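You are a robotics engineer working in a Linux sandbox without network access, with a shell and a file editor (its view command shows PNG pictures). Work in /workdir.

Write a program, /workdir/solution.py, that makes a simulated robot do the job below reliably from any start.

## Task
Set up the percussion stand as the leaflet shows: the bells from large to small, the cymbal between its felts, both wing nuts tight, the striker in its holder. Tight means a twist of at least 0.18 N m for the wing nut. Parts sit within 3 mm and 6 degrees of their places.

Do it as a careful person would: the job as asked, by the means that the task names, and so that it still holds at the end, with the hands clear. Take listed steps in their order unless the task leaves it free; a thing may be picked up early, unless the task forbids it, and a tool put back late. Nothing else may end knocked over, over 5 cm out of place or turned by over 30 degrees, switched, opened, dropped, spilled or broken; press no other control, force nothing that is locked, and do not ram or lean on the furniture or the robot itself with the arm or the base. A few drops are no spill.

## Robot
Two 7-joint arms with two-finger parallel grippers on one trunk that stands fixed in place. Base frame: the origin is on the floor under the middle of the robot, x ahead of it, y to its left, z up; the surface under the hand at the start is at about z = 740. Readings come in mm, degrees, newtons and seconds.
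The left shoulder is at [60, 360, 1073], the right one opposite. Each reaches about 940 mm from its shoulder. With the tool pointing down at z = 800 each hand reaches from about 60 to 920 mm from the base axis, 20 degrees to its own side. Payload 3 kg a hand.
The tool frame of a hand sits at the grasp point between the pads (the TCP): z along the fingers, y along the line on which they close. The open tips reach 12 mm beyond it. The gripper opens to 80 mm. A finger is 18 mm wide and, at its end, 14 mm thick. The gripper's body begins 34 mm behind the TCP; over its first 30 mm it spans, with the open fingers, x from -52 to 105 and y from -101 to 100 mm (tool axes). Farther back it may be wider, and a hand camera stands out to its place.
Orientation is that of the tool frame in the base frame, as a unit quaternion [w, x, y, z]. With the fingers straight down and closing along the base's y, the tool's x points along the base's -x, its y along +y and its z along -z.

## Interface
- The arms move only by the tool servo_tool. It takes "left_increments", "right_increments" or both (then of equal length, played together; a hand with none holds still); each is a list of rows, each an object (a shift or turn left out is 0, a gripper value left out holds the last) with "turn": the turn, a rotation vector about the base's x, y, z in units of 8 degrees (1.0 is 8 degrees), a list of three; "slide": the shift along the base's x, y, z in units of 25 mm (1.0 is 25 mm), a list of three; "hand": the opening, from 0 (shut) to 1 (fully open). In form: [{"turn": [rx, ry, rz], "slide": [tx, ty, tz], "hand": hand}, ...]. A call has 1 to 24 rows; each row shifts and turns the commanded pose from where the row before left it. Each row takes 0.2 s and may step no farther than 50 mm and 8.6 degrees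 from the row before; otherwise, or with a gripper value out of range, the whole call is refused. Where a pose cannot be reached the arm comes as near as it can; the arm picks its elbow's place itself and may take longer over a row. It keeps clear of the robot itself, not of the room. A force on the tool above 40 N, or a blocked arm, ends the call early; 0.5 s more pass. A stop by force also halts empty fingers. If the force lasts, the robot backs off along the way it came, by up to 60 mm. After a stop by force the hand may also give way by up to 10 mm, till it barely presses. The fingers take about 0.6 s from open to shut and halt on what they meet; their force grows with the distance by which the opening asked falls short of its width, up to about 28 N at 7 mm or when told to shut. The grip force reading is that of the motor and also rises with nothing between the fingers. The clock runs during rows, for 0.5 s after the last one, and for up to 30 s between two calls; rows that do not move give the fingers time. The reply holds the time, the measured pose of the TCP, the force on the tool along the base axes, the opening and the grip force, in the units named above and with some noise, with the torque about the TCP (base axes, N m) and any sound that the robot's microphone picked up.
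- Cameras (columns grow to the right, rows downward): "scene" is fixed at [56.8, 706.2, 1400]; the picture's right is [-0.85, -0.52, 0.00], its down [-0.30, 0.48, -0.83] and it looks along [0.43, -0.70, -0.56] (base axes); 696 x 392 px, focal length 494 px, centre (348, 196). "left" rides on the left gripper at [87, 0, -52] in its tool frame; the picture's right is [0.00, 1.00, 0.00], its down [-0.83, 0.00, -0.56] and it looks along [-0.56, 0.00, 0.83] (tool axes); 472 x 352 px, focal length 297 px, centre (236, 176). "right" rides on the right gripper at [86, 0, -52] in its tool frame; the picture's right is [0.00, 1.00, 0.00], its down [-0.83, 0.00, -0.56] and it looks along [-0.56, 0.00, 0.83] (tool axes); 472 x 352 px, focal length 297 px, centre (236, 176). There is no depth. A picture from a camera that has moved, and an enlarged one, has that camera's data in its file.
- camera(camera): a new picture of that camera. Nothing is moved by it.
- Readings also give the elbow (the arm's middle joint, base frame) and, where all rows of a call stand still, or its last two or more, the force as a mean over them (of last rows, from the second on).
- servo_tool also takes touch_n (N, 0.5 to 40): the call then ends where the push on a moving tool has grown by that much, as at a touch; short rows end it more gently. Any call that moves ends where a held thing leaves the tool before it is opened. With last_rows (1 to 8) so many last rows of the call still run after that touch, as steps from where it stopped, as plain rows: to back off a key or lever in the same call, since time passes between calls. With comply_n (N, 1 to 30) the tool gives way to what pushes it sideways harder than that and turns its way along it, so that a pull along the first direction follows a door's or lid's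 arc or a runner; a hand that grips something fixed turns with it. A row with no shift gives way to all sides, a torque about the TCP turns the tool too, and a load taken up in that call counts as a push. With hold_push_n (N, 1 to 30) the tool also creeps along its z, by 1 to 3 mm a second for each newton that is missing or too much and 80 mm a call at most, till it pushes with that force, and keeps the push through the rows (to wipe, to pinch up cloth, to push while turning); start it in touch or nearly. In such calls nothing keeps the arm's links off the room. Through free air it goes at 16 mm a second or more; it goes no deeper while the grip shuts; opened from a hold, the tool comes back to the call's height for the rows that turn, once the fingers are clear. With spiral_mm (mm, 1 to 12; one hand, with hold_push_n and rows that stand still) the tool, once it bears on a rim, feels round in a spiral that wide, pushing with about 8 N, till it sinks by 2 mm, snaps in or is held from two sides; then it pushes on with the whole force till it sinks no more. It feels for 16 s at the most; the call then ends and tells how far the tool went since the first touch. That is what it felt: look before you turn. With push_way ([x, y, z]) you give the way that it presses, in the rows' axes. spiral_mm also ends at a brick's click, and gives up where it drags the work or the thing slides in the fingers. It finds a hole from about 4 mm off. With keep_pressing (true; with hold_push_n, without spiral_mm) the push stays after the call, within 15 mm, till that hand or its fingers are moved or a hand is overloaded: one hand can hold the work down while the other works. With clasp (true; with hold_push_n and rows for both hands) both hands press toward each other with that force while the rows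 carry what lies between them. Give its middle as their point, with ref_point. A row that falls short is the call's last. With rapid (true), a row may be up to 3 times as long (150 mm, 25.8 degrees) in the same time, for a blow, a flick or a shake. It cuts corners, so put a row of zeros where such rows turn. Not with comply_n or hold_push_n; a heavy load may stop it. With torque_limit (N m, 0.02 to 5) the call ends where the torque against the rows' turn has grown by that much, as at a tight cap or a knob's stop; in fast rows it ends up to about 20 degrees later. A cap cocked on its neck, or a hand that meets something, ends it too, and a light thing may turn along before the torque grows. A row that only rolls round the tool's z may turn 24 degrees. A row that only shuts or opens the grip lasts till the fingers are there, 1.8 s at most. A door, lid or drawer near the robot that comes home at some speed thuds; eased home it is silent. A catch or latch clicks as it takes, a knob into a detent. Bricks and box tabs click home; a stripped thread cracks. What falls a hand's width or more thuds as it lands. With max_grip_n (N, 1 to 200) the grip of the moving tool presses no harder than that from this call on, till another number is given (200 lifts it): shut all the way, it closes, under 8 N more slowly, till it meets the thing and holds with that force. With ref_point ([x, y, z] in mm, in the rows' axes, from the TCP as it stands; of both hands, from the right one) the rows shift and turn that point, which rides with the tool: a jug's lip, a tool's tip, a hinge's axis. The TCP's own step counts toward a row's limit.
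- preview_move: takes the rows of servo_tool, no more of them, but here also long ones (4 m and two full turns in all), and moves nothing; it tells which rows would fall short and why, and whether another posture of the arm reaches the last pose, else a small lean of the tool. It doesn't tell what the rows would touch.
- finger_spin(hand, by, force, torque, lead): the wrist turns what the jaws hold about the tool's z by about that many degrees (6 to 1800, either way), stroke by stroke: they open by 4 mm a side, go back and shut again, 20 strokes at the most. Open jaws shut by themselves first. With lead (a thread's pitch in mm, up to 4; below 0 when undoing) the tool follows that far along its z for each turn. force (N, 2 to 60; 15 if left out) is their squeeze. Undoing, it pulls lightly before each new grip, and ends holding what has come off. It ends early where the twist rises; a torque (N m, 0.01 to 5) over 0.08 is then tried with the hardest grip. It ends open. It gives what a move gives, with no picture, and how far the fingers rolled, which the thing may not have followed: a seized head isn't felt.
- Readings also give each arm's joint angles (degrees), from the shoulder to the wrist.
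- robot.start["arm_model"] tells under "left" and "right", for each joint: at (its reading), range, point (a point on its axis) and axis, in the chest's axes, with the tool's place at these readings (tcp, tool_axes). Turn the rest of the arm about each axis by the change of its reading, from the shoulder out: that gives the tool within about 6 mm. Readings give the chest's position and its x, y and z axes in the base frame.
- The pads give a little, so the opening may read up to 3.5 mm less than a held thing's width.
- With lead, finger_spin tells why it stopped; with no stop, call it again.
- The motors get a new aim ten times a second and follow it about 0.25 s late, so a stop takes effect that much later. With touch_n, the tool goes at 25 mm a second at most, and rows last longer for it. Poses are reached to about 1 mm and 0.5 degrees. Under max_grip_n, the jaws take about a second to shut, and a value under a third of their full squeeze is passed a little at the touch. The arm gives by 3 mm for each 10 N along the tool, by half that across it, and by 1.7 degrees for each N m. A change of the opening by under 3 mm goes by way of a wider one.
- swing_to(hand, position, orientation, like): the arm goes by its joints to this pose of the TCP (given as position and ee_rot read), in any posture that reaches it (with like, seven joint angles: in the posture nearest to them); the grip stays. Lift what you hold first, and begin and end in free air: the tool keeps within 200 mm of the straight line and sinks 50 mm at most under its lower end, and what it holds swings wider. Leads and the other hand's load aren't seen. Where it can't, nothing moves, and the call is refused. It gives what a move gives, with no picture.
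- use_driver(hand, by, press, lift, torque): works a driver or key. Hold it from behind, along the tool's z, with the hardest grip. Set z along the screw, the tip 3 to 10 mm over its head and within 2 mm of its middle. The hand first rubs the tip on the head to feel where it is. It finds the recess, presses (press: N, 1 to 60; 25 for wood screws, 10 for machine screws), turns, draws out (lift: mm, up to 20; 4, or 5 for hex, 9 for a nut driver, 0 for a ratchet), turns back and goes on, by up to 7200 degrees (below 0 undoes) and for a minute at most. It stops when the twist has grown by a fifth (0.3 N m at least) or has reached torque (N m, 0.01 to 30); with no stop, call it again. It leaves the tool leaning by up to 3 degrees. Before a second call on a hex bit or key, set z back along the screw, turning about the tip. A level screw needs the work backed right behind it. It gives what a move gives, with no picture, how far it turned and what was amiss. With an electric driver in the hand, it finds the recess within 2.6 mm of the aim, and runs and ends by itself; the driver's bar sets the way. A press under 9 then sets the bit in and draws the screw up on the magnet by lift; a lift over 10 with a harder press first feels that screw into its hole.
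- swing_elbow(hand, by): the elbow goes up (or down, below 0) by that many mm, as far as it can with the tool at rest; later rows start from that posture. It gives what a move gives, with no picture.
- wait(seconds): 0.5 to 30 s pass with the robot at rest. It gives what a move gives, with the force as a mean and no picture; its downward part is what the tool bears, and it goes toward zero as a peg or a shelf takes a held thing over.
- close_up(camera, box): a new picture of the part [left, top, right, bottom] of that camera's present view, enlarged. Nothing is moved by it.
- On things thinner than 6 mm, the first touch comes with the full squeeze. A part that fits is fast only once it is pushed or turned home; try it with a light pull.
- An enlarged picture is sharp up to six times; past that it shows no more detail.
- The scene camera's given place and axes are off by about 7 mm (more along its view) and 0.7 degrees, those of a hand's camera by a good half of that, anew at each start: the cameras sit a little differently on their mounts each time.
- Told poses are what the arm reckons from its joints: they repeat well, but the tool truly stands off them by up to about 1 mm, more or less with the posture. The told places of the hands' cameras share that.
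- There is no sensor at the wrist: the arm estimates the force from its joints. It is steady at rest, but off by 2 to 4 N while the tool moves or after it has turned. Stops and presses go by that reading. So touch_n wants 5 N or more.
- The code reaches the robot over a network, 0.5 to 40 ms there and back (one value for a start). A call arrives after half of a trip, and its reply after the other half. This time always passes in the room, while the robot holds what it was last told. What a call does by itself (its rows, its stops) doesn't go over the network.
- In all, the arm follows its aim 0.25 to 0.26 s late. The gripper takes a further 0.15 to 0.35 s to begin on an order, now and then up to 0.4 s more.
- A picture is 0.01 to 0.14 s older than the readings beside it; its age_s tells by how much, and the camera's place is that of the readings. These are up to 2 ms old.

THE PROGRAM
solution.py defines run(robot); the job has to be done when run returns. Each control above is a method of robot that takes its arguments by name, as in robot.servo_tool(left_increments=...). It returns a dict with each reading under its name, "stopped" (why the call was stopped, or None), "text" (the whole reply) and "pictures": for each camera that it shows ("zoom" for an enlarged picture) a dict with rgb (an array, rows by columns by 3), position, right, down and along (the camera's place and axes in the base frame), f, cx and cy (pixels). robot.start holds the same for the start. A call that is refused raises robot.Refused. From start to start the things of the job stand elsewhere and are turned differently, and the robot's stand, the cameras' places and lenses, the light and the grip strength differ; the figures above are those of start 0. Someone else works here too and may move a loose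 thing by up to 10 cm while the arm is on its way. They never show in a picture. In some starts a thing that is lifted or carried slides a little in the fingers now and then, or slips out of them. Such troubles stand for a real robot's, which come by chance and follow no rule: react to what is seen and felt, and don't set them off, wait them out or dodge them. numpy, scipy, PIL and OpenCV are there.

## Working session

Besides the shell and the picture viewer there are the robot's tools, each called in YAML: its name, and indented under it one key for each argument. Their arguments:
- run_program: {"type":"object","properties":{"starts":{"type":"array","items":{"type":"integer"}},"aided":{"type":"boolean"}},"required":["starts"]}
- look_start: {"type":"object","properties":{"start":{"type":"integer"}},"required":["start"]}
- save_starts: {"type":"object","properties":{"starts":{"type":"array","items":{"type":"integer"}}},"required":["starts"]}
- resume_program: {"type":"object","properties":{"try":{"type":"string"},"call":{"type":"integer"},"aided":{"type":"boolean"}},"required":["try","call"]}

Start 0 reads:
time: 0.0
left_position: [580.1, 258.3, 1058.0]
left_ee_rot: [0.001, -0.004, 1.0, -0.001]
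left_ft_force: [0.0, 0.0, 0.0]
left_wrist_torque: [0.0, 0.0, 0.0]
left_opening: 79.9
left_grip_force: 0.0
left_joint angles: [8.2, -2.3, 2.8, 123.3, 0.2, 58.8, 11.3]
left_elbow: [127.8, 346.0, 1392.0]
right_position: [602.2, -234.1, 1075.8]
right_ee_rot: [-0.002, 0.001, 1.0, 0.0]
right_ft_force: [0.0, 0.0, 0.0]
right_wrist_torque: [0.0, 0.0, 0.0]
right_opening: 79.9
right_grip_force: 0.1
right_joint angles: [8.5, 1.4, 4.6, 116.1, -0.1, 62.7, 13.2]
right_elbow: [147.9, -340.1, 1386.8]
chest position: [-0.1, -0.1, 1073.0]
chest axes: [[1.0, 0.0004, 0.0], [-0.0004, 1.0, 0.0], [0.0, 0.0, 1.0]]
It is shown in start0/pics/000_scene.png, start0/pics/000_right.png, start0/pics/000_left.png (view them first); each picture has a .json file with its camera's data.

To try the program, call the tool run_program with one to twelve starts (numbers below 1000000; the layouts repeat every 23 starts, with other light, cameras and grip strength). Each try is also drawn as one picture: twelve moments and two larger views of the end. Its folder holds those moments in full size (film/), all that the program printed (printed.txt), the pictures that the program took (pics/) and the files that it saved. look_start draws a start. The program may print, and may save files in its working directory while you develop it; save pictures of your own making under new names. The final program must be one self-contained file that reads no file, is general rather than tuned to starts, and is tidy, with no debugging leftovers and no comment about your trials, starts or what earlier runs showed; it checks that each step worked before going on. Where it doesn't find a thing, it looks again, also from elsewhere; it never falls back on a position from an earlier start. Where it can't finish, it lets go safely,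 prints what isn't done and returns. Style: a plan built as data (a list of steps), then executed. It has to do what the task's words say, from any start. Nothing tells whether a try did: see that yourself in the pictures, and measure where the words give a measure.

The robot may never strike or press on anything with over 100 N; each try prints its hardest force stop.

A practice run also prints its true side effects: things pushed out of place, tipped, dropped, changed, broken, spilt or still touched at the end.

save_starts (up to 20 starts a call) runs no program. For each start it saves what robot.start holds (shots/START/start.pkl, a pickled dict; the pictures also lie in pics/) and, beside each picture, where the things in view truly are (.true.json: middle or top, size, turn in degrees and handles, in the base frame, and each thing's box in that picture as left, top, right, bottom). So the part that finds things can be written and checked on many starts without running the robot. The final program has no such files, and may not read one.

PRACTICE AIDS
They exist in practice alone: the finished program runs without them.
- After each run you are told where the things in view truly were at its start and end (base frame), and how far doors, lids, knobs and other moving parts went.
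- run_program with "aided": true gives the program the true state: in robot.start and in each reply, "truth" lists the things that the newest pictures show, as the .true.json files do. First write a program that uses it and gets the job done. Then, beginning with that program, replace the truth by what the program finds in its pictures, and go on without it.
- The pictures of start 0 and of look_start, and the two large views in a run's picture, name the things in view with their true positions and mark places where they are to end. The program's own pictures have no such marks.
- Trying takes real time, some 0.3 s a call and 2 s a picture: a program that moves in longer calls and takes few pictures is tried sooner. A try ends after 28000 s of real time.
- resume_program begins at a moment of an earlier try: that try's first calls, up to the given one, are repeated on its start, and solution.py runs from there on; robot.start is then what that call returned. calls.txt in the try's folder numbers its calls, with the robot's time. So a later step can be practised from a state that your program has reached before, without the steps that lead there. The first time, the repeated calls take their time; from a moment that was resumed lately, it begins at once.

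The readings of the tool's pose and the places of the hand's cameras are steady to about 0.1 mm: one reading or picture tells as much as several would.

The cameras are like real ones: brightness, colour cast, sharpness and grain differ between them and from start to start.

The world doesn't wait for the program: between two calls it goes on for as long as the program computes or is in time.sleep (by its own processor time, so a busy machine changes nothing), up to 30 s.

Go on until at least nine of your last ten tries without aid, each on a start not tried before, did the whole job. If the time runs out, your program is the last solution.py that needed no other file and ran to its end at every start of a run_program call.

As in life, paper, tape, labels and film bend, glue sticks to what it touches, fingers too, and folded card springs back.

```bash
cd /workdir; ls -laR . | head -50; cat start0/pics/*.json; nproc; free -g; python3 -c "import cv2, scipy, numpy; print(cv2.__version__, scipy.__version__, numpy.__version__)"; pip list 2>/dev/null
```

```text
.:
total 16
drwxr-xr-x  4 agent agent 4096 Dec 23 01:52 .
drwxr-xr-x 22 root  root  4096 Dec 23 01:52 ..
drwxr-xr-x  2 agent agent 4096 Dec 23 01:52 pics
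drwxr-xr-x  3 agent agent 4096 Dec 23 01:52 start0

./pics:
total 8
drwxr-xr-x 2 agent agent 4096 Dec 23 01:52 .
drwxr-xr-x 4 agent agent 4096 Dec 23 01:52 ..

./start0:
total 12
drwxr-xr-x 3 agent agent 4096 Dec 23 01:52 .
drwxr-xr-x 4 agent agent 4096 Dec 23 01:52 ..
drwxr-xr-x 2 agent agent 4096 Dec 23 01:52 pics

./start0/pics:
total 872
drwxr-xr-x 2 agent agent   4096 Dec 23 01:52 .
drwxr-xr-x 3 agent agent   4096 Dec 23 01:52 ..
-rw-r--r-- 1 agent agent    192 Jan  1  1970 000_left.json
-rw-r--r-- 1 agent agent 208455 Jan  1  1970 000_left.png
-rw-r--r-- 1 agent agent    192 Jan  1  1970 000_right.json
-rw-r--r-- 1 agent agent 264781 Jan  1  1970 000_right.png
-rw-r--r-- 1 agent agent    194 Jan  1  1970 000_scene.json
-rw-r--r-- 1 agent agent 393358 Jan  1  1970 000_scene.png
{"position": [492.5, 258.2, 1110.1], "right": [-0.0068, 1.0, -0.001], "down": [0.8248, 0.0062, 0.5654], "along": [0.5653, 0.003, -0.8248], "f": 296.6, "cx": 236.0, "cy": 176.0, "age_s": 0.099}{"position": [514.7, -234.3, 1127.8], "right": [0.0009, 1.0, 0.0012], "down": [0.828, -0.0013, 0.5607], "along": [0.5607, 0.0004, -0.828], "f": 296.6, "cx": 236.0, "cy": 176.0, "age_s": 0.116}{"position": [56.8, 706.2, 1400.0], "right": [-0.8513, -0.5247, 0.0], "down": [-0.2958, 0.48, -0.8259], "along": [0.4334, -0.7031, -0.5638], "f": 493.8, "cx": 348.0, "cy": 196.0, "age_s": 0.109}2
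               total        used        free      shared  buff/cache   available
Mem:               3           0           3           0           0           3
Swap:              0           0           0
4.12.0 1.16.1 2.3.5
```

View /workdir/start0/pics/000_scene.png

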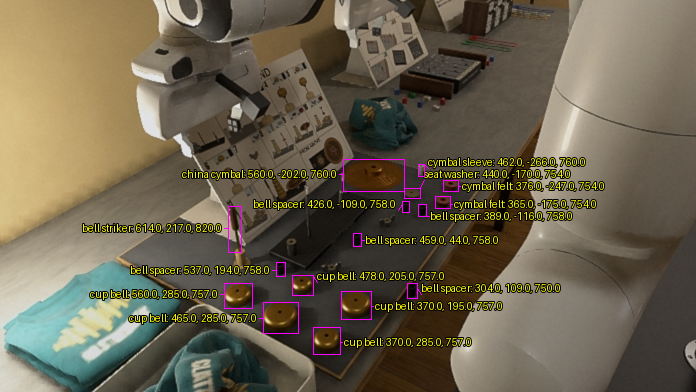

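View /workdir/start0/pics/000_right.png

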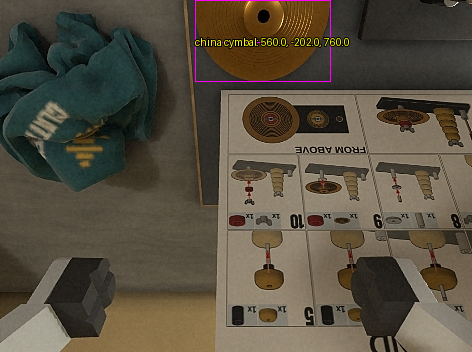

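View /workdir/start0/pics/000_left.png

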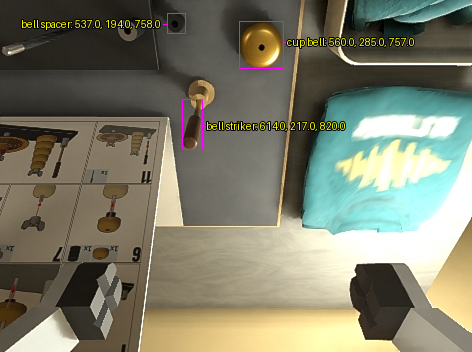

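save_starts:
  starts: [0,1,2,3,4,5,6,7,8,9,10,11]

```text
shots/0: start.pkl, pics/000_scene.true.json, pics/000_right.true.json, pics/000_left.true.json
shots/1: start.pkl, pics/000_scene.true.json, pics/000_right.true.json, pics/000_left.true.json
shots/2: start.pkl, pics/000_scene.true.json, pics/000_right.true.json, pics/000_left.true.json
shots/3: start.pkl, pics/000_scene.true.json, pics/000_right.true.json, pics/000_left.true.json
shots/4: start.pkl, pics/000_scene.true.json, pics/000_right.true.json, pics/000_left.true.json
shots/5: start.pkl, pics/000_scene.true.json, pics/000_right.true.json, pics/000_left.true.json
shots/6: start.pkl, pics/000_scene.true.json, pics/000_right.true.json, pics/000_left.true.json
shots/7: start.pkl, pics/000_scene.true.json, pics/000_right.true.json, pics/000_left.true.json
shots/8: start.pkl, pics/000_scene.true.json, pics/000_right.true.json, pics/000_left.true.json
shots/9: start.pkl, pics/000_scene.true.json, pics/000_right.true.json, pics/000_left.true.json
shots/10: start.pkl, pics/000_scene.true.json, pics/000_right.true.json, pics/000_left.true.json
shots/11: start.pkl, pics/000_scene.true.json, pics/000_right.true.json, pics/000_left.true.json
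```

```bash
cd /workdir; ls -R shots | head -30; cat shots/0/pics/*scene.true.json; python3 -c "
import pickle
d=pickle.load(open('shots/0/start.pkl','rb'))
for k,v in d.items():
    if k!='pictures': print(k,v)
"
```

```text
shots:
0
1
10
11
2
3
4
5
6
7
8
9

shots/0:
pics
start.pkl

shots/0/pics:
000_left.json
000_left.png
000_left.true.json
000_right.json
000_right.png
000_right.true.json
000_scene.json
000_scene.png
000_scene.true.json

shots/1:
{"time_s": 0.0, "things": [{"name": "bell spacer", "centre": [304.0, 109.0, 750.0], "size": [16.0, 16.0, 20.0], "yaw": 144.0, "tilt": 0, "foot_top_z": [740.0, 760.0], "box": [407, 283, 417, 298]}, {"name": "cup bell", "centre": [465.0, 285.0, 757.0], "size": [58.0, 55.0, 18.0], "yaw": 90.0, "tilt": 0, "foot_top_z": [748.0, 766.0], "box": [263, 302, 298, 333]}, {"name": "bell spacer", "centre": [537.0, 194.0, 758.0], "size": [16.0, 16.0, 20.0], "yaw": 141.0, "tilt": 0, "foot_top_z": [748.0, 768.0], "box": [276, 262, 285, 276]}, {"name": "cup bell", "centre": [370.0, 195.0, 757.0], "size": [53.0, 50.0, 18.0], "yaw": 90.0, "tilt": 0, "foot_top_z": [748.0, 766.0], "box": [341, 291, 371, 319]}, {"name": "bell spacer", "centre": [459.0, 44.0, 758.0], "size": [16.0, 16.0, 20.0], "yaw": 170.0, "tilt": 0, "foot_top_z": [748.0, 768.0], "box": [353, 233, 361, 246]}, {"name": "cup bell", "centre": [560.0, 285.0, 757.0], "size": [48.0, 46.0, 18.0], "yaw": 90.0, "tilt": 0, "foot_top_z": [748.0, 766.0], "box": [224, 283, 252, 308]}, {"name": "bell spacer", "centre": [426.0, -109.0, 758.0], "size": [16.0, 16.0, 20.0], "yaw": -95.0, "tilt": 0, "foot_top_z": [748.0, 768.0], "box": [402, 201, 409, 212]}, {"name": "cup bell", "centre": [370.0, 285.0, 757.0], "size": [43.0, 41.0, 18.0], "yaw": 90.0, "tilt": 0, "foot_top_z": [748.0, 766.0], "box":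 [313, 327, 340, 354]}, {"name": "bell spacer", "centre": [389.0, -116.0, 758.0], "size": [16.0, 16.0, 20.0], "yaw": -102.0, "tilt": 0, "foot_top_z": [748.0, 768.0], "box": [418, 204, 426, 216]}, {"name": "cup bell", "centre": [478.0, 205.0, 757.0], "size": [38.0, 36.0, 18.0], "yaw": 86.0, "tilt": 0, "foot_top_z": [748.0, 766.0], "box": [292, 275, 313, 295]}, {"name": "seat washer", "centre": [440.0, -170.0, 754.0], "size": [36.0, 36.0, 4.0], "yaw": 90.0, "tilt": 0, "foot_top_z": [752.0, 756.0], "box": [404, 188, 420, 198]}, {"name": "cymbal sleeve", "centre": [462.0, -266.0, 760.0], "size": [12.0, 12.0, 25.0], "yaw": -64.0, "tilt": 0, "foot_top_z": [748.0, 773.0], "box": [418, 164, 424, 176]}, {"name": "cymbal felt", "centre": [365.0, -175.0, 754.0], "size": [32.0, 32.0, 12.0], "yaw": 90.0, "tilt": 0, "foot_top_z": [748.0, 760.0], "box": [435, 196, 450, 208]}, {"name": "china cymbal", "centre": [560.0, -202.0, 760.0], "size": [150.0, 146.0, 24.0], "yaw": 90.0, "tilt": 0, "foot_top_z": [748.0, 772.0], "box": [343, 159, 404, 191]}, {"name": "cymbal felt", "centre": [376.0, -247.0, 754.0], "size": [32.0, 32.0, 12.0], "yaw": -32.0, "tilt": 0, "foot_top_z": [748.0, 760.0], "box": [443, 180, 458, 191]}, {"name": "bell striker", "centre": [614.0, 217.0, 820.0], "size": [13.0, 13.0, 135.0], "yaw": 90.0, "tilt": 2, "foot_top_z": [752.0, 887.0], "box": [228, 206, 241, 252]}]}stopped None
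text time: 0.0
left_position: [580.1, 258.3, 1058.0]
left_ee_rot: [0.001, -0.004, 1.0, -0.001]
left_ft_force: [0.0, 0.0, 0.0]
left_wrist_torque: [0.0, 0.0, 0.0]
left_opening: 79.9
left_grip_force: 0.0
left_joint angles: [8.2, -2.3, 2.8, 123.3, 0.2, 58.8, 11.3]
left_elbow: [127.8, 346.0, 1392.0]
right_position: [602.2, -234.1, 1075.8]
right_ee_rot: [-0.002, 0.001, 1.0, 0.0]
right_ft_force: [0.0, 0.0, 0.0]
right_wrist_torque: [0.0, 0.0, 0.0]
right_opening: 79.9
right_grip_force: 0.1
right_joint angles: [8.5, 1.4, 4.6, 116.1, -0.1, 62.7, 13.2]
right_elbow: [147.9, -340.1, 1386.8]
chest position: [-0.1, -0.1, 1073.0]
chest axes: [[1.0, 0.0004, 0.0], [-0.0004, 1.0, 0.0], [0.0, 0.0, 1.0]]
time 0.0
left_position [580.1, 258.3, 1058.0]
left_ee_rot [0.001, -0.004, 1.0, -0.001]
left_ft_force [0.0, 0.0, 0.0]
left_wrist_torque [0.0, 0.0, 0.0]
left_opening 79.9
left_grip_force 0.0
left_joint angles [8.2, -2.3, 2.8, 123.3, 0.2, 58.8, 11.3]
left_elbow [127.8, 346.0, 1392.0]
right_position [602.2, -234.1, 1075.8]
right_ee_rot [-0.002, 0.001, 1.0, 0.0]
right_ft_force [0.0, 0.0, 0.0]
right_wrist_torque [0.0, 0.0, 0.0]
right_opening 79.9
right_grip_force 0.1
right_joint angles [8.5, 1.4, 4.6, 116.1, -0.1, 62.7, 13.2]
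right_elbow [147.9, -340.1, 1386.8]
chest position [-0.1, -0.1, 1073.0]
chest axes [[1.0, 0.0004, 0.0], [-0.0004, 1.0, 0.0], [0.0, 0.0, 1.0]]
arm_model {'left': {'at': [8.24, -2.26, 2.81, 123.31, 0.21, 58.79, 11.3], 'range': [[-164.0, 164.0], [-99.0, 99.0], [-164.0, 164.0], [6.0, 174.0], [-164.0, 164.0], [-33.0, 179.0], [-209.0, 119.0]], 'point': [[60.0, 360.0, 0.0], [60.0, 360.0, 0.0], [47.7, 361.8, 315.8], [128.6, 346.0, 319.0], [493.3, 275.0, 191.6], [493.3, 275.0, 191.6], [579.9, 258.1, 84.9]], 'axis': [[0.0, 0.0, -1.0], [0.1433, 0.9897, 0.0], [0.0391, -0.0057, -0.9992], [0.1916, 0.9815, 0.0019], [-0.841, 0.1632, 0.5158], [0.1898, 0.9818, -0.0012], [-0.0025, 0.0017, 1.0]], 'slides': [False, False, False, False, False, False, False], 'tcp': [580.2, 258.0, -15.1], 'tool_axes': [[-1.0, -0.0064, -0.0025], [-0.0064, 1.0, -0.0017], [0.0025, -0.0017, -1.0]]}, 'right': {'at': [8.47, 1.39, 4.6, 116.07, -0.06, 62.69, 13.18], 'range': [[-164.0, 164.0], [-99.0, 99.0], [-164.0, 164.0], [6.0, 174.0], [-164.0, 164.0], [-33.0, 179.0], [-209.0, 119.0]], 'point': [[60.0, -360.0, 0.0], [60.0, -360.0, 0.0], [67.6, -358.9, 315.9], [147.9, -340.2, 313.9], [516.9, -254.3, 210.1], [516.9, -254.3, 210.1], [602.3, -234.4, 102.8]], 'axis': [[0.0, 0.0, 1.0], [-0.1474, 0.9891, 0.0], [0.024, 0.0036, 0.9997], [-0.2262, 0.9741, 0.0019], [0.8642, 0.2016, -0.4611], [-0.2266, 0.974, 0.0011], [-0.0027, 0.0005, -1.0]], 'slides': [False, False, False, False, False, False, False], 'tcp': [602.0, -234.3, 2.8], 'tool_axes': [[-1.0, 0.0014, 0.0027], [0.0014, 1.0, 0.0005], [-0.0027, 0.0005, -1.0]]}}
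```

```bash
cd /workdir; python3 -c "
import json,glob
from PIL import Image
for s in range(12):
    print('---',s)
    seen={}
    for f in glob.glob(f'shots/{s}/pics/*.true.json'):
        for t in json.load(open(f))['things']:
            seen[(t['name'],tuple(t['centre']))]=t
    for k in sorted(seen):
        t=seen[k]; print(t['name'],t['centre'],t['size'],t['yaw'],t['tilt'],{a:b for a,b in t.items() if a not in ('name','centre','size','yaw','tilt','box','foot_top_z')}) if s<4 else None
W=Image.new('RGB',(696*3,392*4))
for s in range(12):
    W.paste(Image.open(f'shots/{s}/pics/000_scene.png'),(696*(s%3),392*(s//3)))
W.save('pics/all_scene.png')
"
```

```text
--- 0
bell spacer [304.0, 109.0, 750.0] [16.0, 16.0, 20.0] 144.0 0 {}
bell spacer [389.0, -116.0, 758.0] [16.0, 16.0, 20.0] -102.0 0 {}
bell spacer [426.0, -109.0, 758.0] [16.0, 16.0, 20.0] -95.0 0 {}
bell spacer [459.0, 44.0, 758.0] [16.0, 16.0, 20.0] 170.0 0 {}
bell spacer [537.0, 194.0, 758.0] [16.0, 16.0, 20.0] 141.0 0 {}
bell striker [614.0, 217.0, 820.0] [13.0, 13.0, 135.0] 90.0 2 {}
china cymbal [560.0, -202.0, 760.0] [150.0, 146.0, 24.0] 90.0 0 {}
cup bell [370.0, 195.0, 757.0] [53.0, 50.0, 18.0] 90.0 0 {}
cup bell [370.0, 285.0, 757.0] [43.0, 41.0, 18.0] 90.0 0 {}
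cup bell [465.0, 285.0, 757.0] [58.0, 55.0, 18.0] 90.0 0 {}
cup bell [478.0, 205.0, 757.0] [38.0, 36.0, 18.0] 86.0 0 {}
cup bell [560.0, 285.0, 757.0] [48.0, 46.0, 18.0] 90.0 0 {}
cymbal felt [365.0, -175.0, 754.0] [32.0, 32.0, 12.0] 90.0 0 {}
cymbal felt [376.0, -247.0, 754.0] [32.0, 32.0, 12.0] -32.0 0 {}
cymbal sleeve [462.0, -266.0, 760.0] [12.0, 12.0, 25.0] -64.0 0 {}
seat washer [440.0, -170.0, 754.0] [36.0, 36.0, 4.0] 90.0 0 {}
--- 1
bell spacer [368.0, -4.0, 758.0] [16.0, 16.0, 20.0] -123.0 0 {}
bell spacer [430.0, 75.0, 758.0] [16.0, 16.0, 20.0] -111.0 0 {}
bell spacer [441.0, 113.0, 758.0] [16.0, 16.0, 20.0] -29.0 0 {}
bell spacer [502.0, -46.0, 758.0] [16.0, 16.0, 20.0] 65.0 0 {}
bell spacer [511.0, -175.0, 758.0] [16.0, 16.0, 20.0] 147.0 0 {}
bell striker [664.0, 267.0, 820.0] [13.0, 13.0, 135.0] 90.0 2 {}
china cymbal [610.0, -152.0, 760.0] [150.0, 146.0, 24.0] 90.0 0 {}
cup bell [420.0, 245.0, 757.0] [53.0, 50.0, 18.0] 90.0 0 {}
cup bell [420.0, 335.0, 757.0] [43.0, 41.0, 18.0] 90.0 0 {}
cup bell [510.0, 255.0, 757.0] [38.0, 36.0, 18.0] 90.0 0 {}
cup bell [515.0, 335.0, 757.0] [58.0, 55.0, 18.0] 90.0 0 {}
cup bell [599.0, 332.0, 757.0] [48.0, 46.0, 18.0] 31.0 0 {}
cymbal felt [415.0, -190.0, 754.0] [32.0, 32.0, 12.0] 90.0 0 {}
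cymbal felt [415.0, -125.0, 754.0] [32.0, 32.0, 12.0] 90.0 0 {}
cymbal sleeve [519.0, 210.0, 760.0] [12.0, 12.0, 25.0] -7.0 0 {}
seat washer [490.0, -120.0, 754.0] [36.0, 36.0, 4.0] 90.0 0 {}
--- 2
bell spacer [502.0, 187.0, 747.0] [16.0, 16.0, 20.0] 80.0 90 {}
bell spacer [523.0, -109.0, 758.0] [16.0, 16.0, 20.0] 54.0 0 {}
bell spacer [525.0, 244.0, 758.0] [16.0, 16.0, 20.0] -81.0 0 {}
bell spacer [666.0, 109.0, 758.0] [16.0, 16.0, 20.0] 173.0 0 {}
bell spacer [834.0, 210.0, 758.0] [16.0, 16.0, 20.0] -32.0 0 {}
bell striker [814.0, 167.0, 820.0] [13.0, 13.0, 135.0] 90.0 2 {}
china cymbal [760.0, -252.0, 760.0] [150.0, 146.0, 24.0] 90.0 0 {}
cup bell [570.0, 145.0, 757.0] [53.0, 50.0, 18.0] 90.0 0 {}
cup bell [584.0, 232.0, 757.0] [43.0, 41.0, 18.0] -143.0 0 {}
cup bell [660.0, 155.0, 757.0] [38.0, 36.0, 18.0] 90.0 0 {}
cup bell [665.0, 235.0, 757.0] [58.0, 55.0, 18.0] 90.0 0 {}
cup bell [760.0, 235.0, 757.0] [48.0, 46.0, 18.0] 90.0 0 {}
cymbal felt [565.0, -290.0, 754.0] [32.0, 32.0, 12.0] 90.0 0 {}
cymbal felt [565.0, -225.0, 754.0] [32.0, 32.0, 12.0] 90.0 0 {}
cymbal sleeve [655.0, -178.0, 760.0] [12.0, 12.0, 25.0] -74.0 0 {}
seat washer [640.0, -220.0, 754.0] [36.0, 36.0, 4.0] 90.0 0 {}
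--- 3
bell spacer [471.0, 385.0, 758.0] [16.0, 16.0, 20.0] 38.0 0 {}
bell spacer [477.0, 57.0, 758.0] [16.0, 16.0, 20.0] -111.0 0 {}
bell spacer [512.0, 128.0, 758.0] [16.0, 16.0, 20.0] 69.0 0 {}
bell spacer [545.0, 182.0, 758.0] [16.0, 16.0, 20.0] -178.0 0 {}
bell spacer [581.0, -186.0, 758.0] [16.0, 16.0, 20.0] 114.0 0 {}
bell striker [764.0, 317.0, 820.0] [13.0, 13.0, 135.0] 90.0 2 {}
china cymbal [710.0, -102.0, 760.0] [150.0, 146.0, 24.0] 90.0 0 {}
cup bell [520.0, 295.0, 757.0] [53.0, 50.0, 18.0] 90.0 0 {}
cup bell [520.0, 385.0, 757.0] [43.0, 41.0, 18.0] 90.0 0 {}
cup bell [610.0, 305.0, 757.0] [38.0, 36.0, 18.0] 90.0 0 {}
cup bell [615.0, 385.0, 757.0] [58.0, 55.0, 18.0] 90.0 0 {}
cup bell [710.0, 385.0, 757.0] [48.0, 46.0, 18.0] 90.0 0 {}
cymbal felt [499.0, -74.0, 754.0] [32.0, 32.0, 12.0] 11.0 0 {}
cymbal felt [515.0, -140.0, 754.0] [32.0, 32.0, 12.0] 90.0 0 {}
cymbal sleeve [556.0, 13.0, 760.0] [12.0, 12.0, 25.0] 66.0 0 {}
seat washer [590.0, -70.0, 754.0] [36.0, 36.0, 4.0] 90.0 0 {}
--- 4
--- 5
--- 6
--- 7
--- 8
--- 9
--- 10
--- 11
```

View /workdir/pics/all_scene.png

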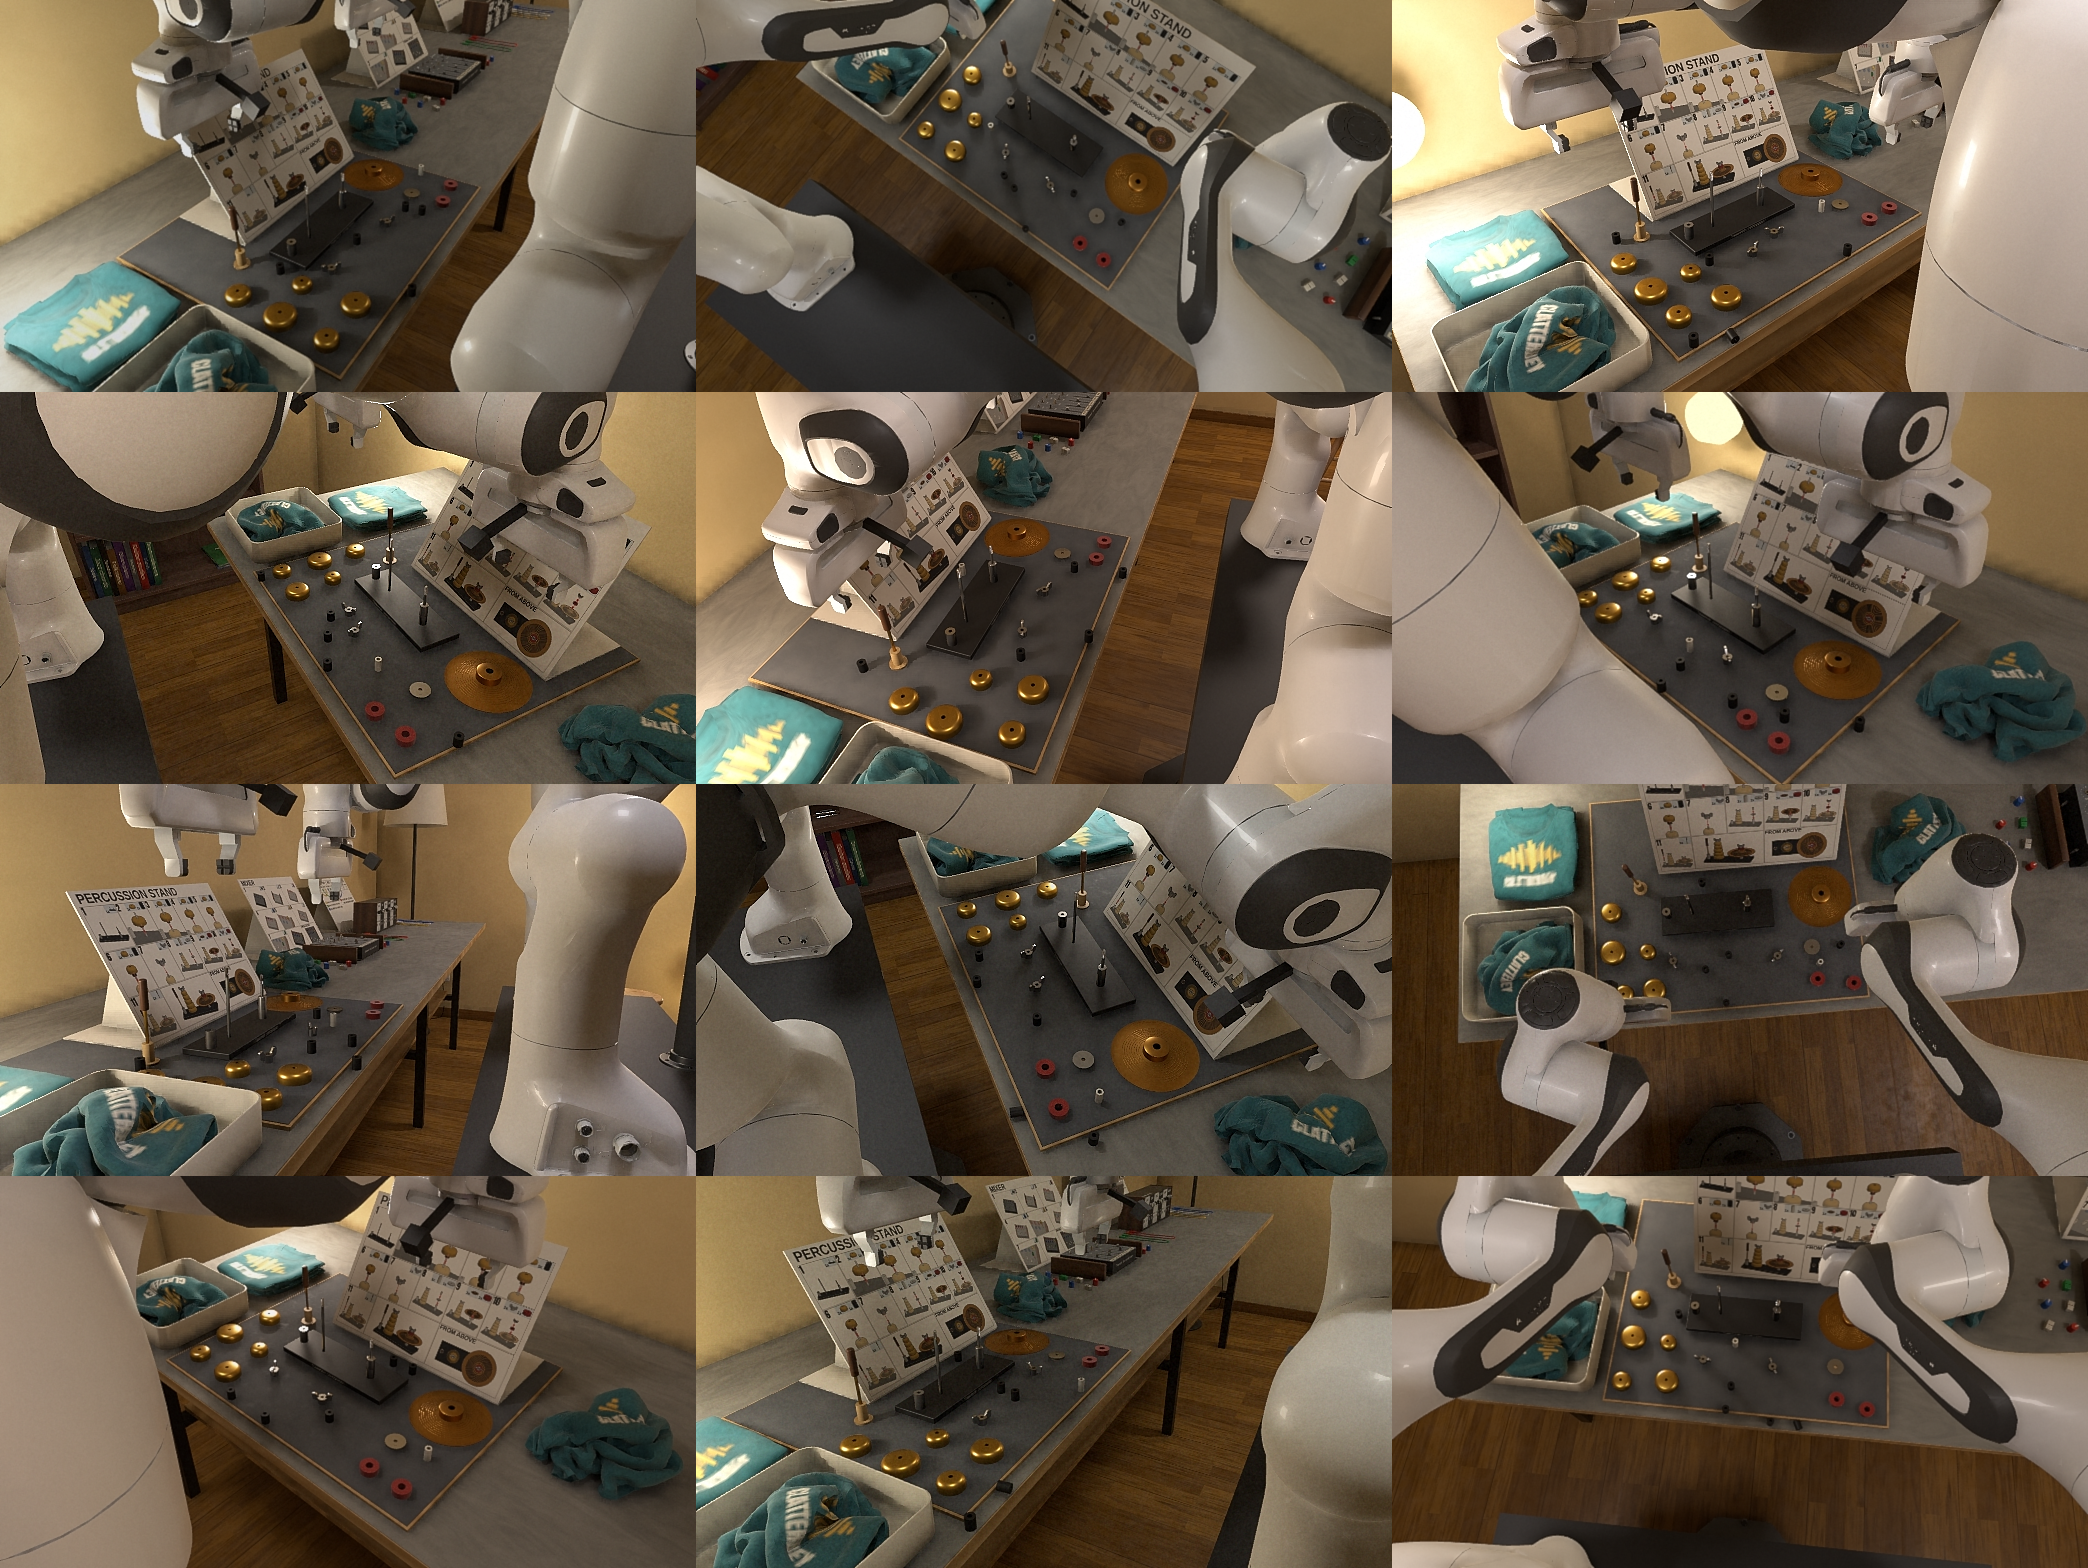

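save_starts:
  starts: [12,13,14,15,16,17,18,19,20,21,22,23,24,25]

```text
shots/12: start.pkl, pics/000_scene.true.json, pics/000_right.true.json, pics/000_left.true.json
shots/13: start.pkl, pics/000_scene.true.json, pics/000_right.true.json, pics/000_left.true.json
shots/14: start.pkl, pics/000_scene.true.json, pics/000_right.true.json, pics/000_left.true.json
shots/15: start.pkl, pics/000_scene.true.json, pics/000_right.true.json, pics/000_left.true.json
shots/16: start.pkl, pics/000_scene.true.json, pics/000_right.true.json, pics/000_left.true.json
shots/17: start.pkl, pics/000_scene.true.json, pics/000_right.true.json, pics/000_left.true.json
shots/18: start.pkl, pics/000_scene.true.json, pics/000_right.true.json, pics/000_left.true.json
shots/19: start.pkl, pics/000_scene.true.json, pics/000_right.true.json, pics/000_left.true.json
shots/20: start.pkl, pics/000_scene.true.json, pics/000_right.true.json, pics/000_left.true.json
shots/21: start.pkl, pics/000_scene.true.json, pics/000_right.true.json, pics/000_left.true.json
shots/22: start.pkl, pics/000_scene.true.json, pics/000_right.true.json, pics/000_left.true.json
shots/23: start.pkl, pics/000_scene.true.json, pics/000_right.true.json, pics/000_left.true.json
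shots/24: start.pkl, pics/000_scene.true.json, pics/000_right.true.json, pics/000_left.true.json
shots/25: start.pkl, pics/000_scene.true.json, pics/000_right.true.json, pics/000_left.true.json
```

look_start:
  start: 2

```text
time: 0.0
left_position: [631.0, 302.2, 1091.1]
left_ee_rot: [0.0, 0.0, 1.0, 0.0]
left_ft_force: [0.0, 0.0, 0.0]
left_wrist_torque: [0.0, 0.0, 0.0]
left_opening: 79.9
left_grip_force: 0.1
left_joint angles: [5.7, 3.7, 0.1, 110.9, 0.0, 65.4, 5.8]
left_elbow: [162.0, 350.0, 1382.8]
right_position: [484.5, -186.1, 1001.8]
right_ee_rot: [-0.002, 0.002, 1.0, 0.0]
right_ft_force: [0.0, 0.0, 0.0]
right_wrist_torque: [0.0, 0.0, 0.0]
right_opening: 79.9
right_grip_force: 0.0
right_joint angles: [16.5, -9.9, 5.7, 140.8, 1.4, 49.2, 21.4]
right_elbow: [82.9, -345.0, 1398.0]
chest position: [-0.1, 0.1, 1073.1]
chest axes: [[1.0, 0.0, 0.0], [0.0, 1.0, 0.0], [0.0, 0.0, 1.0]]
pictures: runs/003_start2/pics/000_scene.png, runs/003_start2/pics/000_right.png, runs/003_start2/pics/000_left.png
```

```bash
cd /workdir; python3 -c "
import json,glob,pickle
import numpy as np
from PIL import Image
for s in range(26):
    seen={}
    for f in glob.glob(f'shots/{s}/pics/*.true.json'):
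        for t in json.load(open(f))['things']:
            seen[(t['name'],tuple(t['centre']))]=t
    d=pickle.load(open(f'shots/{s}/start.pkl','rb'))
    st=[t for t in seen.values() if t['name']=='bell striker']
    o=np.array(st[0]['centre'])-[614,217,820] if st else np.zeros(3)
    print('---',s,'offset',o, 'L',d['left_position'],'R',d['right_position'],'cam',d['pictures']['scene']['position'], d['chest position'], d['chest axes'][0])
    print('   ',' | '.join(f\"{seen[k]['name'].split()[-1]} {(np.array(seen[k]['centre'])-o).astype(int).tolist()}\"+(f\" T{seen[k]['tilt']} y{seen[k]['yaw']}\" if seen[k]['tilt']>2 else '') for k in sorted(seen)))
W=Image.new('RGB',(696*3,392*4))
for s in range(12):
    W.paste(Image.open(f'shots/{s+12}/pics/000_scene.png'),(696*(s%3),392*(s//3)))
W.save('pics/all_scene2.png')
"
```

```text
--- 0 offset [0. 0. 0.] L [580.1, 258.3, 1058.0] R [602.2, -234.1, 1075.8] cam [  56.8  706.2 1400. ] [-0.1, -0.1, 1073.0] [1.0, 0.0004, 0.0]
    spacer [304, 109, 750] | spacer [389, -116, 758] | spacer [426, -109, 758] | spacer [459, 44, 758] | spacer [537, 194, 758] | striker [614, 217, 820] | cymbal [560, -202, 760] | bell [370, 195, 757] | bell [370, 285, 757] | bell [465, 285, 757] | bell [478, 205, 757] | bell [560, 285, 757] | felt [365, -175, 754] | felt [376, -247, 754] | sleeve [462, -266, 760] | washer [440, -170, 754]
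--- 1 offset [50. 50.  0.] L [582.2, 335.5, 1016.5] R [611.6, -286.1, 1059.9] cam [ 295.8 -112.2 1770.4] [0.1, -0.1, 1073.0] [1.0, 0.0, 0.0]
    spacer [318, -54, 758] | spacer [380, 25, 758] | spacer [391, 63, 758] | spacer [452, -96, 758] | spacer [461, -225, 758] | striker [614, 217, 820] | cymbal [560, -202, 760] | bell [370, 195, 757] | bell [370, 285, 757] | bell [460, 205, 757] | bell [465, 285, 757] | bell [549, 282, 757] | felt [365, -240, 754] | felt [365, -175, 754] | sleeve [469, 160, 760] | washer [440, -170, 754]
--- 2 offset [200. -50.   0.] L [631.0, 302.2, 1091.1] R [484.5, -186.1, 1001.8] cam [  40.   543.2 1383.7] [-0.1, 0.1, 1073.1] [1.0, 0.0, 0.0]
    spacer [302, 237, 747] T90 y80.0 | spacer [323, -59, 758] | spacer [325, 294, 758] | spacer [466, 159, 758] | spacer [634, 260, 758] | striker [614, 217, 820] | cymbal [560, -202, 760] | bell [370, 195, 757] | bell [384, 282, 757] | bell [460, 205, 757] | bell [465, 285, 757] | bell [560, 285, 757] | felt [365, -240, 754] | felt [365, -175, 754] | sleeve [455, -128, 760] | washer [440, -170, 754]
--- 3 offset [150. 100.   0.] L [626.8, 272.2, 1091.0] R [638.9, -194.8, 1050.0] cam [ 204.  -558.8 1397.1] [-0.1, 0.1, 1073.2] [1.0, 0.0, 0.0]
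    spacer [321, 285, 758] | spacer [327, -43, 758] | spacer [362, 28, 758] | spacer [395, 82, 758] | spacer [431, -286, 758] | striker [614, 217, 820] | cymbal [560, -202, 760] | bell [370, 195, 757] | bell [370, 285, 757] | bell [460, 205, 757] | bell [465, 285, 757] | bell [560, 285, 757] | felt [349, -174, 754] | felt [365, -240, 754] | sleeve [406, -87, 760] | washer [440, -170, 754]
--- 4 offset [50. 50.  0.] L [614.4, 334.0, 1011.4] R [607.7, -120.1, 1096.2] cam [ 214.   728.4 1435.2] [0.0, -0.1, 1073.0] [1.0, 0.0, 0.0]
    spacer [301, -153, 750] | spacer [316, 53, 758] | spacer [400, -129, 758] | spacer [416, 134, 758] | spacer [665, 247, 758] | striker [614, 217, 820] | cymbal [560, -202, 760] | bell [370, 195, 757] | bell [370, 285, 757] | bell [460, 205, 757] | bell [479, 299, 757] | bell [560, 285, 757] | felt [365, -240, 754] | felt [365, -175, 754] | sleeve [619, -44, 760] | washer [440, -170, 754]
--- 5 offset [  0. -50.   0.] L [407.8, 43.4, 1047.0] R [467.9, -362.6, 1023.5] cam [ -49.8 -632.6 1377.7] [0.0, -0.1, 1073.0] [1.0, 0.0, 0.0]
    spacer [318, -25, 758] | spacer [373, -8, 758] | spacer [375, -134, 758] | spacer [409, -213, 758] | spacer [481, -302, 750] | striker [614, 217, 820] | cymbal [560, -202, 760] | bell [370, 285, 757] | bell [373, 212, 757] | bell [460, 205, 757] | bell [465, 285, 757] | bell [560, 285, 757] | felt [365, -240, 754] | felt [365, -175, 754] | sleeve [416, 17, 760] | washer [440, -170, 754]
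--- 6 offset [ 50. 100.   0.] L [448.9, 463.2, 1062.1] R [485.0, -7.9, 1000.5] cam [ 109.4  985.3 1063.9] [-0.1, 0.1, 1073.0] [1.0, 0.0, 0.0]
    spacer [302, 105, 750] | spacer [336, 25, 758] | spacer [390, 80, 758] | spacer [459, -114, 758] | spacer [607, 245, 758] | striker [614, 217, 820] | cymbal [560, -202, 760] | bell [370, 195, 757] | bell [370, 285, 757] | bell [460, 205, 757] | bell [465, 285, 757] | bell [560, 285, 757] | felt [351, -159, 754] | felt [365, -240, 754] | sleeve [409, -76, 760] | washer [440, -170, 754]
--- 7 offset [0. 0. 0.] L [676.5, 141.3, 1057.8] R [548.7, -395.9, 1061.9] cam [ 174.2 -644.8 1506. ] [-0.1, 0.2, 1073.1] [1.0, 0.0004, 0.0]
    spacer [303, -216, 747] T90 y77.0 | spacer [327, 67, 758] | spacer [352, 134, 758] | spacer [396, -303, 750] | spacer [399, -62, 758] | striker [614, 217, 820] | cymbal [560, -202, 760] | bell [370, 195, 757] | bell [370, 285, 757] | bell [460, 205, 757] | bell [465, 285, 757] | bell [560, 285, 757] | felt [365, -240, 754] | felt [374, -163, 754] | sleeve [432, -246, 760] | washer [440, -170, 754]
--- 8 offset [200. -50.   0.] L [494.5, 168.2, 991.0] R [602.4, -323.9, 1028.2] cam [ 417.4  -42.2 1795.3] [0.1, -0.0, 1073.0] [1.0, 0.0, 0.0]
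    spacer [328, 35, 758] | spacer [408, 76, 758] | spacer [437, 21, 758] | spacer [439, -235, 758] | spacer [614, 70, 758] | striker [614, 217, 820] | cymbal [560, -202, 760] | bell [367, 263, 757] | bell [370, 195, 757] | bell [460, 205, 757] | bell [465, 285, 757] | bell [560, 285, 757] | felt [349, -255, 754] | felt [365, -175, 754] | sleeve [401, -183, 760] | washer [440, -170, 754]
--- 9 offset [150.   0.   0.] L [544.0, 303.9, 1084.4] R [611.1, -223.1, 1090.9] cam [  45.7 -546.  1413.4] [-0.1, 0.1, 1073.0] [1.0, 0.0004, 0.0]
    spacer [329, 36, 758] | spacer [330, 133, 758] | spacer [408, -46, 758] | spacer [616, -28, 758] | spacer [620, -73, 758] | striker [614, 217, 820] | cymbal [560, -202, 760] | bell [370, 195, 757] | bell [370, 285, 757] | bell [458, 299, 757] | bell [460, 205, 757] | bell [560, 285, 757] | felt [365, -240, 754] | felt [365, -175, 754] | sleeve [449, -230, 760] | washer [440, -170, 754]
--- 10 offset [150.   0.   0.] L [599.2, 244.5, 1075.2] R [520.2, -177.6, 1003.7] cam [ 104.2  762.3 1239. ] [-0.1, -0.1, 1073.1] [1.0, 0.0004, 0.0]
    spacer [302, 333, 750] | spacer [303, 249, 747] T90 y-82.0 | spacer [423, 26, 758] | spacer [462, 14, 758] | spacer [619, -59, 758] | striker [614, 217, 820] | cymbal [560, -202, 760] | bell [370, 195, 757] | bell [370, 285, 757] | bell [460, 205, 757] | bell [465, 285, 757] | bell [560, 285, 757] | felt [365, -240, 754] | felt [365, -175, 754] | sleeve [331, -63, 760] | washer [440, -170, 754]
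--- 11 offset [100.   0.   0.] L [536.9, 296.6, 1093.6] R [546.1, -176.9, 1087.9] cam [ 164.6    2.2 1758.3] [-0.1, 0.0, 1073.1] [1.0, 0.0004, 0.0]
    spacer [303, -96, 747] T90 y-67.0 | spacer [303, -37, 750] | spacer [319, 60, 758] | spacer [372, 54, 758] | spacer [531, 191, 758] | striker [614, 217, 820] | cymbal [560, -202, 760] | bell [360, 293, 757] | bell [370, 195, 757] | bell [460, 205, 757] | bell [465, 285, 757] | bell [560, 285, 757] | felt [349, -240, 754] | felt [365, -175, 754] | sleeve [472, 55, 760] | washer [440, -170, 754]
--- 12 offset [50.  0.  0.] L [616.0, 235.8, 1036.5] R [622.4, -265.7, 1052.2] cam [ 104.1 -614.  1460.6] [0.1, -0.1, 1073.0] [1.0, 0.0, 0.0]
    spacer [304, -148, 750] | spacer [317, -29, 758] | spacer [447, -125, 758] | spacer [454, -286, 758] | spacer [611, -33, 758] | striker [614, 217, 820] | cymbal [560, -202, 760] | bell [352, 290, 757] | bell [370, 195, 757] | bell [460, 205, 757] | bell [465, 285, 757] | bell [560, 285, 757] | felt [365, -240, 754] | felt [372, -167, 754] | sleeve [317, 14, 760] | washer [440, -170, 754]
--- 13 offset [100. 150.   0.] L [441.1, 360.8, 999.6] R [518.1, -121.8, 1068.8] cam [  96.8 -595.3 1178.4] [-0.1, 0.0, 1072.9] [1.0, 0.0004, 0.0]
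    spacer [317, -12, 758] | spacer [347, 88, 758] | spacer [366, 33, 758] | spacer [372, -119, 758] | spacer [473, 19, 758] | striker [614, 217, 820] | cymbal [560, -202, 760] | bell [358, 263, 757] | bell [370, 195, 757] | bell [460, 205, 757] | bell [465, 285, 757] | bell [557, 267, 757] | felt [365, -240, 754] | felt [365, -175, 754] | sleeve [436, 34, 760] | washer [440, -170, 754]
--- 14 offset [200.  50.   0.] L [640.0, 217.1, 1061.2] R [501.7, -266.5, 1060.0] cam [ 110.7  682.7 1360.7] [0.1, 0.2, 1073.1] [1.0, 0.0004, 0.0]
    spacer [306, -63, 750] | spacer [306, 26, 750] | spacer [320, -13, 758] | spacer [422, -232, 758] | spacer [470, 146, 758] | striker [614, 217, 820] | cymbal [560, -202, 760] | bell [351, 275, 757] | bell [370, 195, 757] | bell [454, 299, 757] | bell [460, 205, 757] | bell [560, 285, 757] | felt [365, -240, 754] | felt [365, -175, 754] | sleeve [374, -10, 760] | washer [440, -170, 754]
--- 15 offset [ 50. 100.   0.] L [387.4, 377.3, 1020.5] R [408.4, -43.0, 1090.6] cam [ 107.4  135.6 1750. ] [-0.1, -0.1, 1073.1] [1.0, 0.0, 0.0]
    spacer [334, 125, 758] | spacer [370, 138, 758] | spacer [407, -232, 758] | spacer [412, -96, 758] | spacer [436, 159, 758] | striker [614, 217, 820] | cymbal [560, -202, 760] | bell [370, 195, 757] | bell [370, 285, 757] | bell [450, 213, 757] | bell [465, 285, 757] | bell [560, 285, 757] | felt [365, -240, 754] | felt [365, -175, 754] | sleeve [462, -223, 760] | washer [440, -170, 754]
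--- 16 offset [200. 100.   0.] L [522.6, 267.0, 996.5] R [574.6, -178.4, 993.8] cam [ 428.3  201.1 1775.4] [-0.0, 0.0, 1073.0] [1.0, 0.0, 0.0]
    spacer [301, -80, 750] | spacer [407, -123, 758] | spacer [455, -80, 758] | spacer [459, -267, 758] | spacer [463, 125, 758] | striker [614, 217, 820] | cymbal [560, -202, 760] | bell [359, 210, 757] | bell [370, 285, 757] | bell [460, 205, 757] | bell [465, 285, 757] | bell [560, 285, 757] | felt [365, -240, 754] | felt [365, -175, 754] | sleeve [616, -43, 760] | washer [440, -170, 754]
--- 17 offset [200.  50.   0.] L [485.0, 237.9, 1042.2] R [605.5, -193.6, 1088.4] cam [ 116.1 -554.8 1347.2] [0.1, 0.1, 1073.0] [1.0, 0.0004, 0.0]
    spacer [301, -40, 747] T90 y-90.0 | spacer [328, -169, 758] | spacer [331, 78, 758] | spacer [411, 31, 758] | spacer [618, 269, 758] | striker [614, 217, 820] | cymbal [560, -202, 760] | bell [383, 185, 757] | bell [389, 270, 757] | bell [460, 205, 757] | bell [465, 285, 757] | bell [560, 285, 757] | felt [365, -240, 754] | felt [365, -175, 754] | sleeve [624, 37, 760] | washer [440, -170, 754]
--- 18 offset [0. 0. 0.] L [541.3, 171.0, 1004.1] R [526.0, -236.5, 1009.6] cam [  74.7  784.4 1268.5] [-0.1, -0.0, 1072.9] [1.0, 0.0004, 0.0]
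    spacer [307, 118, 750] | spacer [316, -176, 758] | spacer [408, 126, 758] | spacer [422, -87, 758] | spacer [472, 25, 758] | striker [614, 217, 820] | cymbal [560, -202, 760] | bell [357, 189, 757] | bell [370, 285, 757] | bell [460, 205, 757] | bell [465, 285, 757] | bell [560, 285, 757] | felt [347, -242, 754] | felt [365, -175, 754] | sleeve [343, -54, 760] | washer [440, -170, 754]
--- 19 offset [ 50. 150.   0.] L [448.7, 331.3, 1011.0] R [481.7, -56.4, 1026.5] cam [  99.9 1183.3 1575.1] [-0.1, -0.2, 1073.1] [1.0, 0.0, 0.0]
    spacer [299, 291, 747] T90 y-88.0 | spacer [302, -47, 747] T90 y-73.0 | spacer [304, -170, 750] | spacer [335, -89, 758] | spacer [426, 154, 758] | striker [614, 217, 820] | cymbal [560, -202, 760] | bell [370, 195, 757] | bell [370, 285, 757] | bell [460, 205, 757] | bell [480, 295, 757] | bell [560, 285, 757] | felt [365, -240, 754] | felt [365, -175, 754] | sleeve [345, -279, 760] | washer [440, -170, 754]
--- 20 offset [100.   0.   0.] L [557.5, 226.3, 1018.2] R [655.9, -194.2, 1039.9] cam [ 187.5   50.9 1763.6] [0.1, -0.1, 1073.1] [1.0, 0.0004, 0.0]
    spacer [325, -13, 758] | spacer [378, 124, 758] | spacer [409, 9, 758] | spacer [410, -25, 758] | spacer [448, -99, 758] | striker [614, 217, 820] | cymbal [560, -202, 760] | bell [370, 195, 757] | bell [370, 285, 757] | bell [460, 205, 757] | bell [465, 285, 757] | bell [560, 285, 757] | felt [365, -240, 754] | felt [365, -175, 754] | sleeve [304, 116, 752] | washer [440, -170, 754]
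--- 21 offset [200. 100.   0.] L [451.0, 268.5, 1077.4] R [506.5, -121.2, 1003.4] cam [ 424.   166.7 1773.5] [-0.1, -0.1, 1072.9] [1.0, 0.0004, 0.0]
    spacer [321, -7, 758] | spacer [406, -96, 758] | spacer [434, 161, 758] | spacer [609, -10, 758] | spacer [618, 58, 758] | striker [614, 217, 820] | cymbal [560, -202, 760] | bell [370, 195, 757] | bell [370, 285, 757] | bell [460, 205, 757] | bell [465, 285, 757] | bell [560, 285, 757] | felt [365, -175, 754] | felt [372, -228, 754] | sleeve [465, -287, 760] | washer [440, -170, 754]
--- 22 offset [150. 150.   0.] L [504.8, 409.8, 1011.8] R [589.2, -124.4, 1018.2] cam [  33.9  907.5 1066.6] [-0.1, -0.1, 1072.9] [1.0, 0.0004, 0.0]
    spacer [303, -246, 750] | spacer [327, 62, 758] | spacer [390, -113, 758] | spacer [420, 80, 758] | spacer [450, -98, 758] | striker [614, 217, 820] | cymbal [560, -202, 760] | bell [370, 195, 757] | bell [370, 285, 757] | bell [460, 205, 757] | bell [465, 285, 757] | bell [560, 285, 757] | felt [365, -240, 754] | felt [385, -159, 754] | sleeve [332, -12, 760] | washer [440, -170, 754]
--- 23 offset [0. 0. 0.] L [628.6, 273.8, 1005.9] R [559.7, -209.4, 1005.3] cam [ 179.3  654.5 1518.1] [0.1, 0.1, 1073.1] [1.0, 0.0004, 0.0]
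    spacer [304, 109, 750] | spacer [389, -116, 758] | spacer [426, -109, 758] | spacer [459, 44, 758] | spacer [537, 194, 758] | striker [614, 217, 820] | cymbal [560, -202, 760] | bell [370, 195, 757] | bell [370, 285, 757] | bell [465, 285, 757] | bell [478, 205, 757] | bell [560, 285, 757] | felt [365, -175, 754] | felt [376, -247, 754] | sleeve [462, -266, 760] | washer [440, -170, 754]
--- 24 offset [50. 50.  0.] L [598.3, 351.5, 1026.8] R [517.0, -250.2, 1058.9] cam [  76.4  -26.5 1734. ] [0.1, 0.1, 1072.9] [1.0, 0.0004, 0.0]
    spacer [318, -54, 758] | spacer [380, 25, 758] | spacer [391, 63, 758] | spacer [452, -96, 758] | spacer [461, -225, 758] | striker [614, 217, 820] | cymbal [560, -202, 760] | bell [370, 195, 757] | bell [370, 285, 757] | bell [460, 205, 757] | bell [465, 285, 757] | bell [549, 282, 757] | felt [365, -240, 754] | felt [365, -175, 754] | sleeve [469, 160, 760] | washer [440, -170, 754]
--- 25 offset [0. 0. 0.] L [527.6, 347.2, 1059.4] R [669.5, -150.3, 1022.8] cam [ 369.3 -702.4 1450.1] [-0.1, -0.0, 1073.0] [1.0, 0.0, 0.0]
    spacer [502, 187, 747] T90 y80.0 | spacer [523, -109, 758] | spacer [525, 244, 758] | spacer [666, 109, 758] | spacer [834, 210, 758] | cymbal [760, -252, 760] | bell [570, 145, 757] | bell [584, 232, 757] | bell [660, 155, 757] | bell [665, 235, 757] | bell [760, 235, 757] | felt [565, -290, 754] | felt [565, -225, 754] | sleeve [655, -178, 760] | washer [640, -220, 754] | nut [635, 30, 759]
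```

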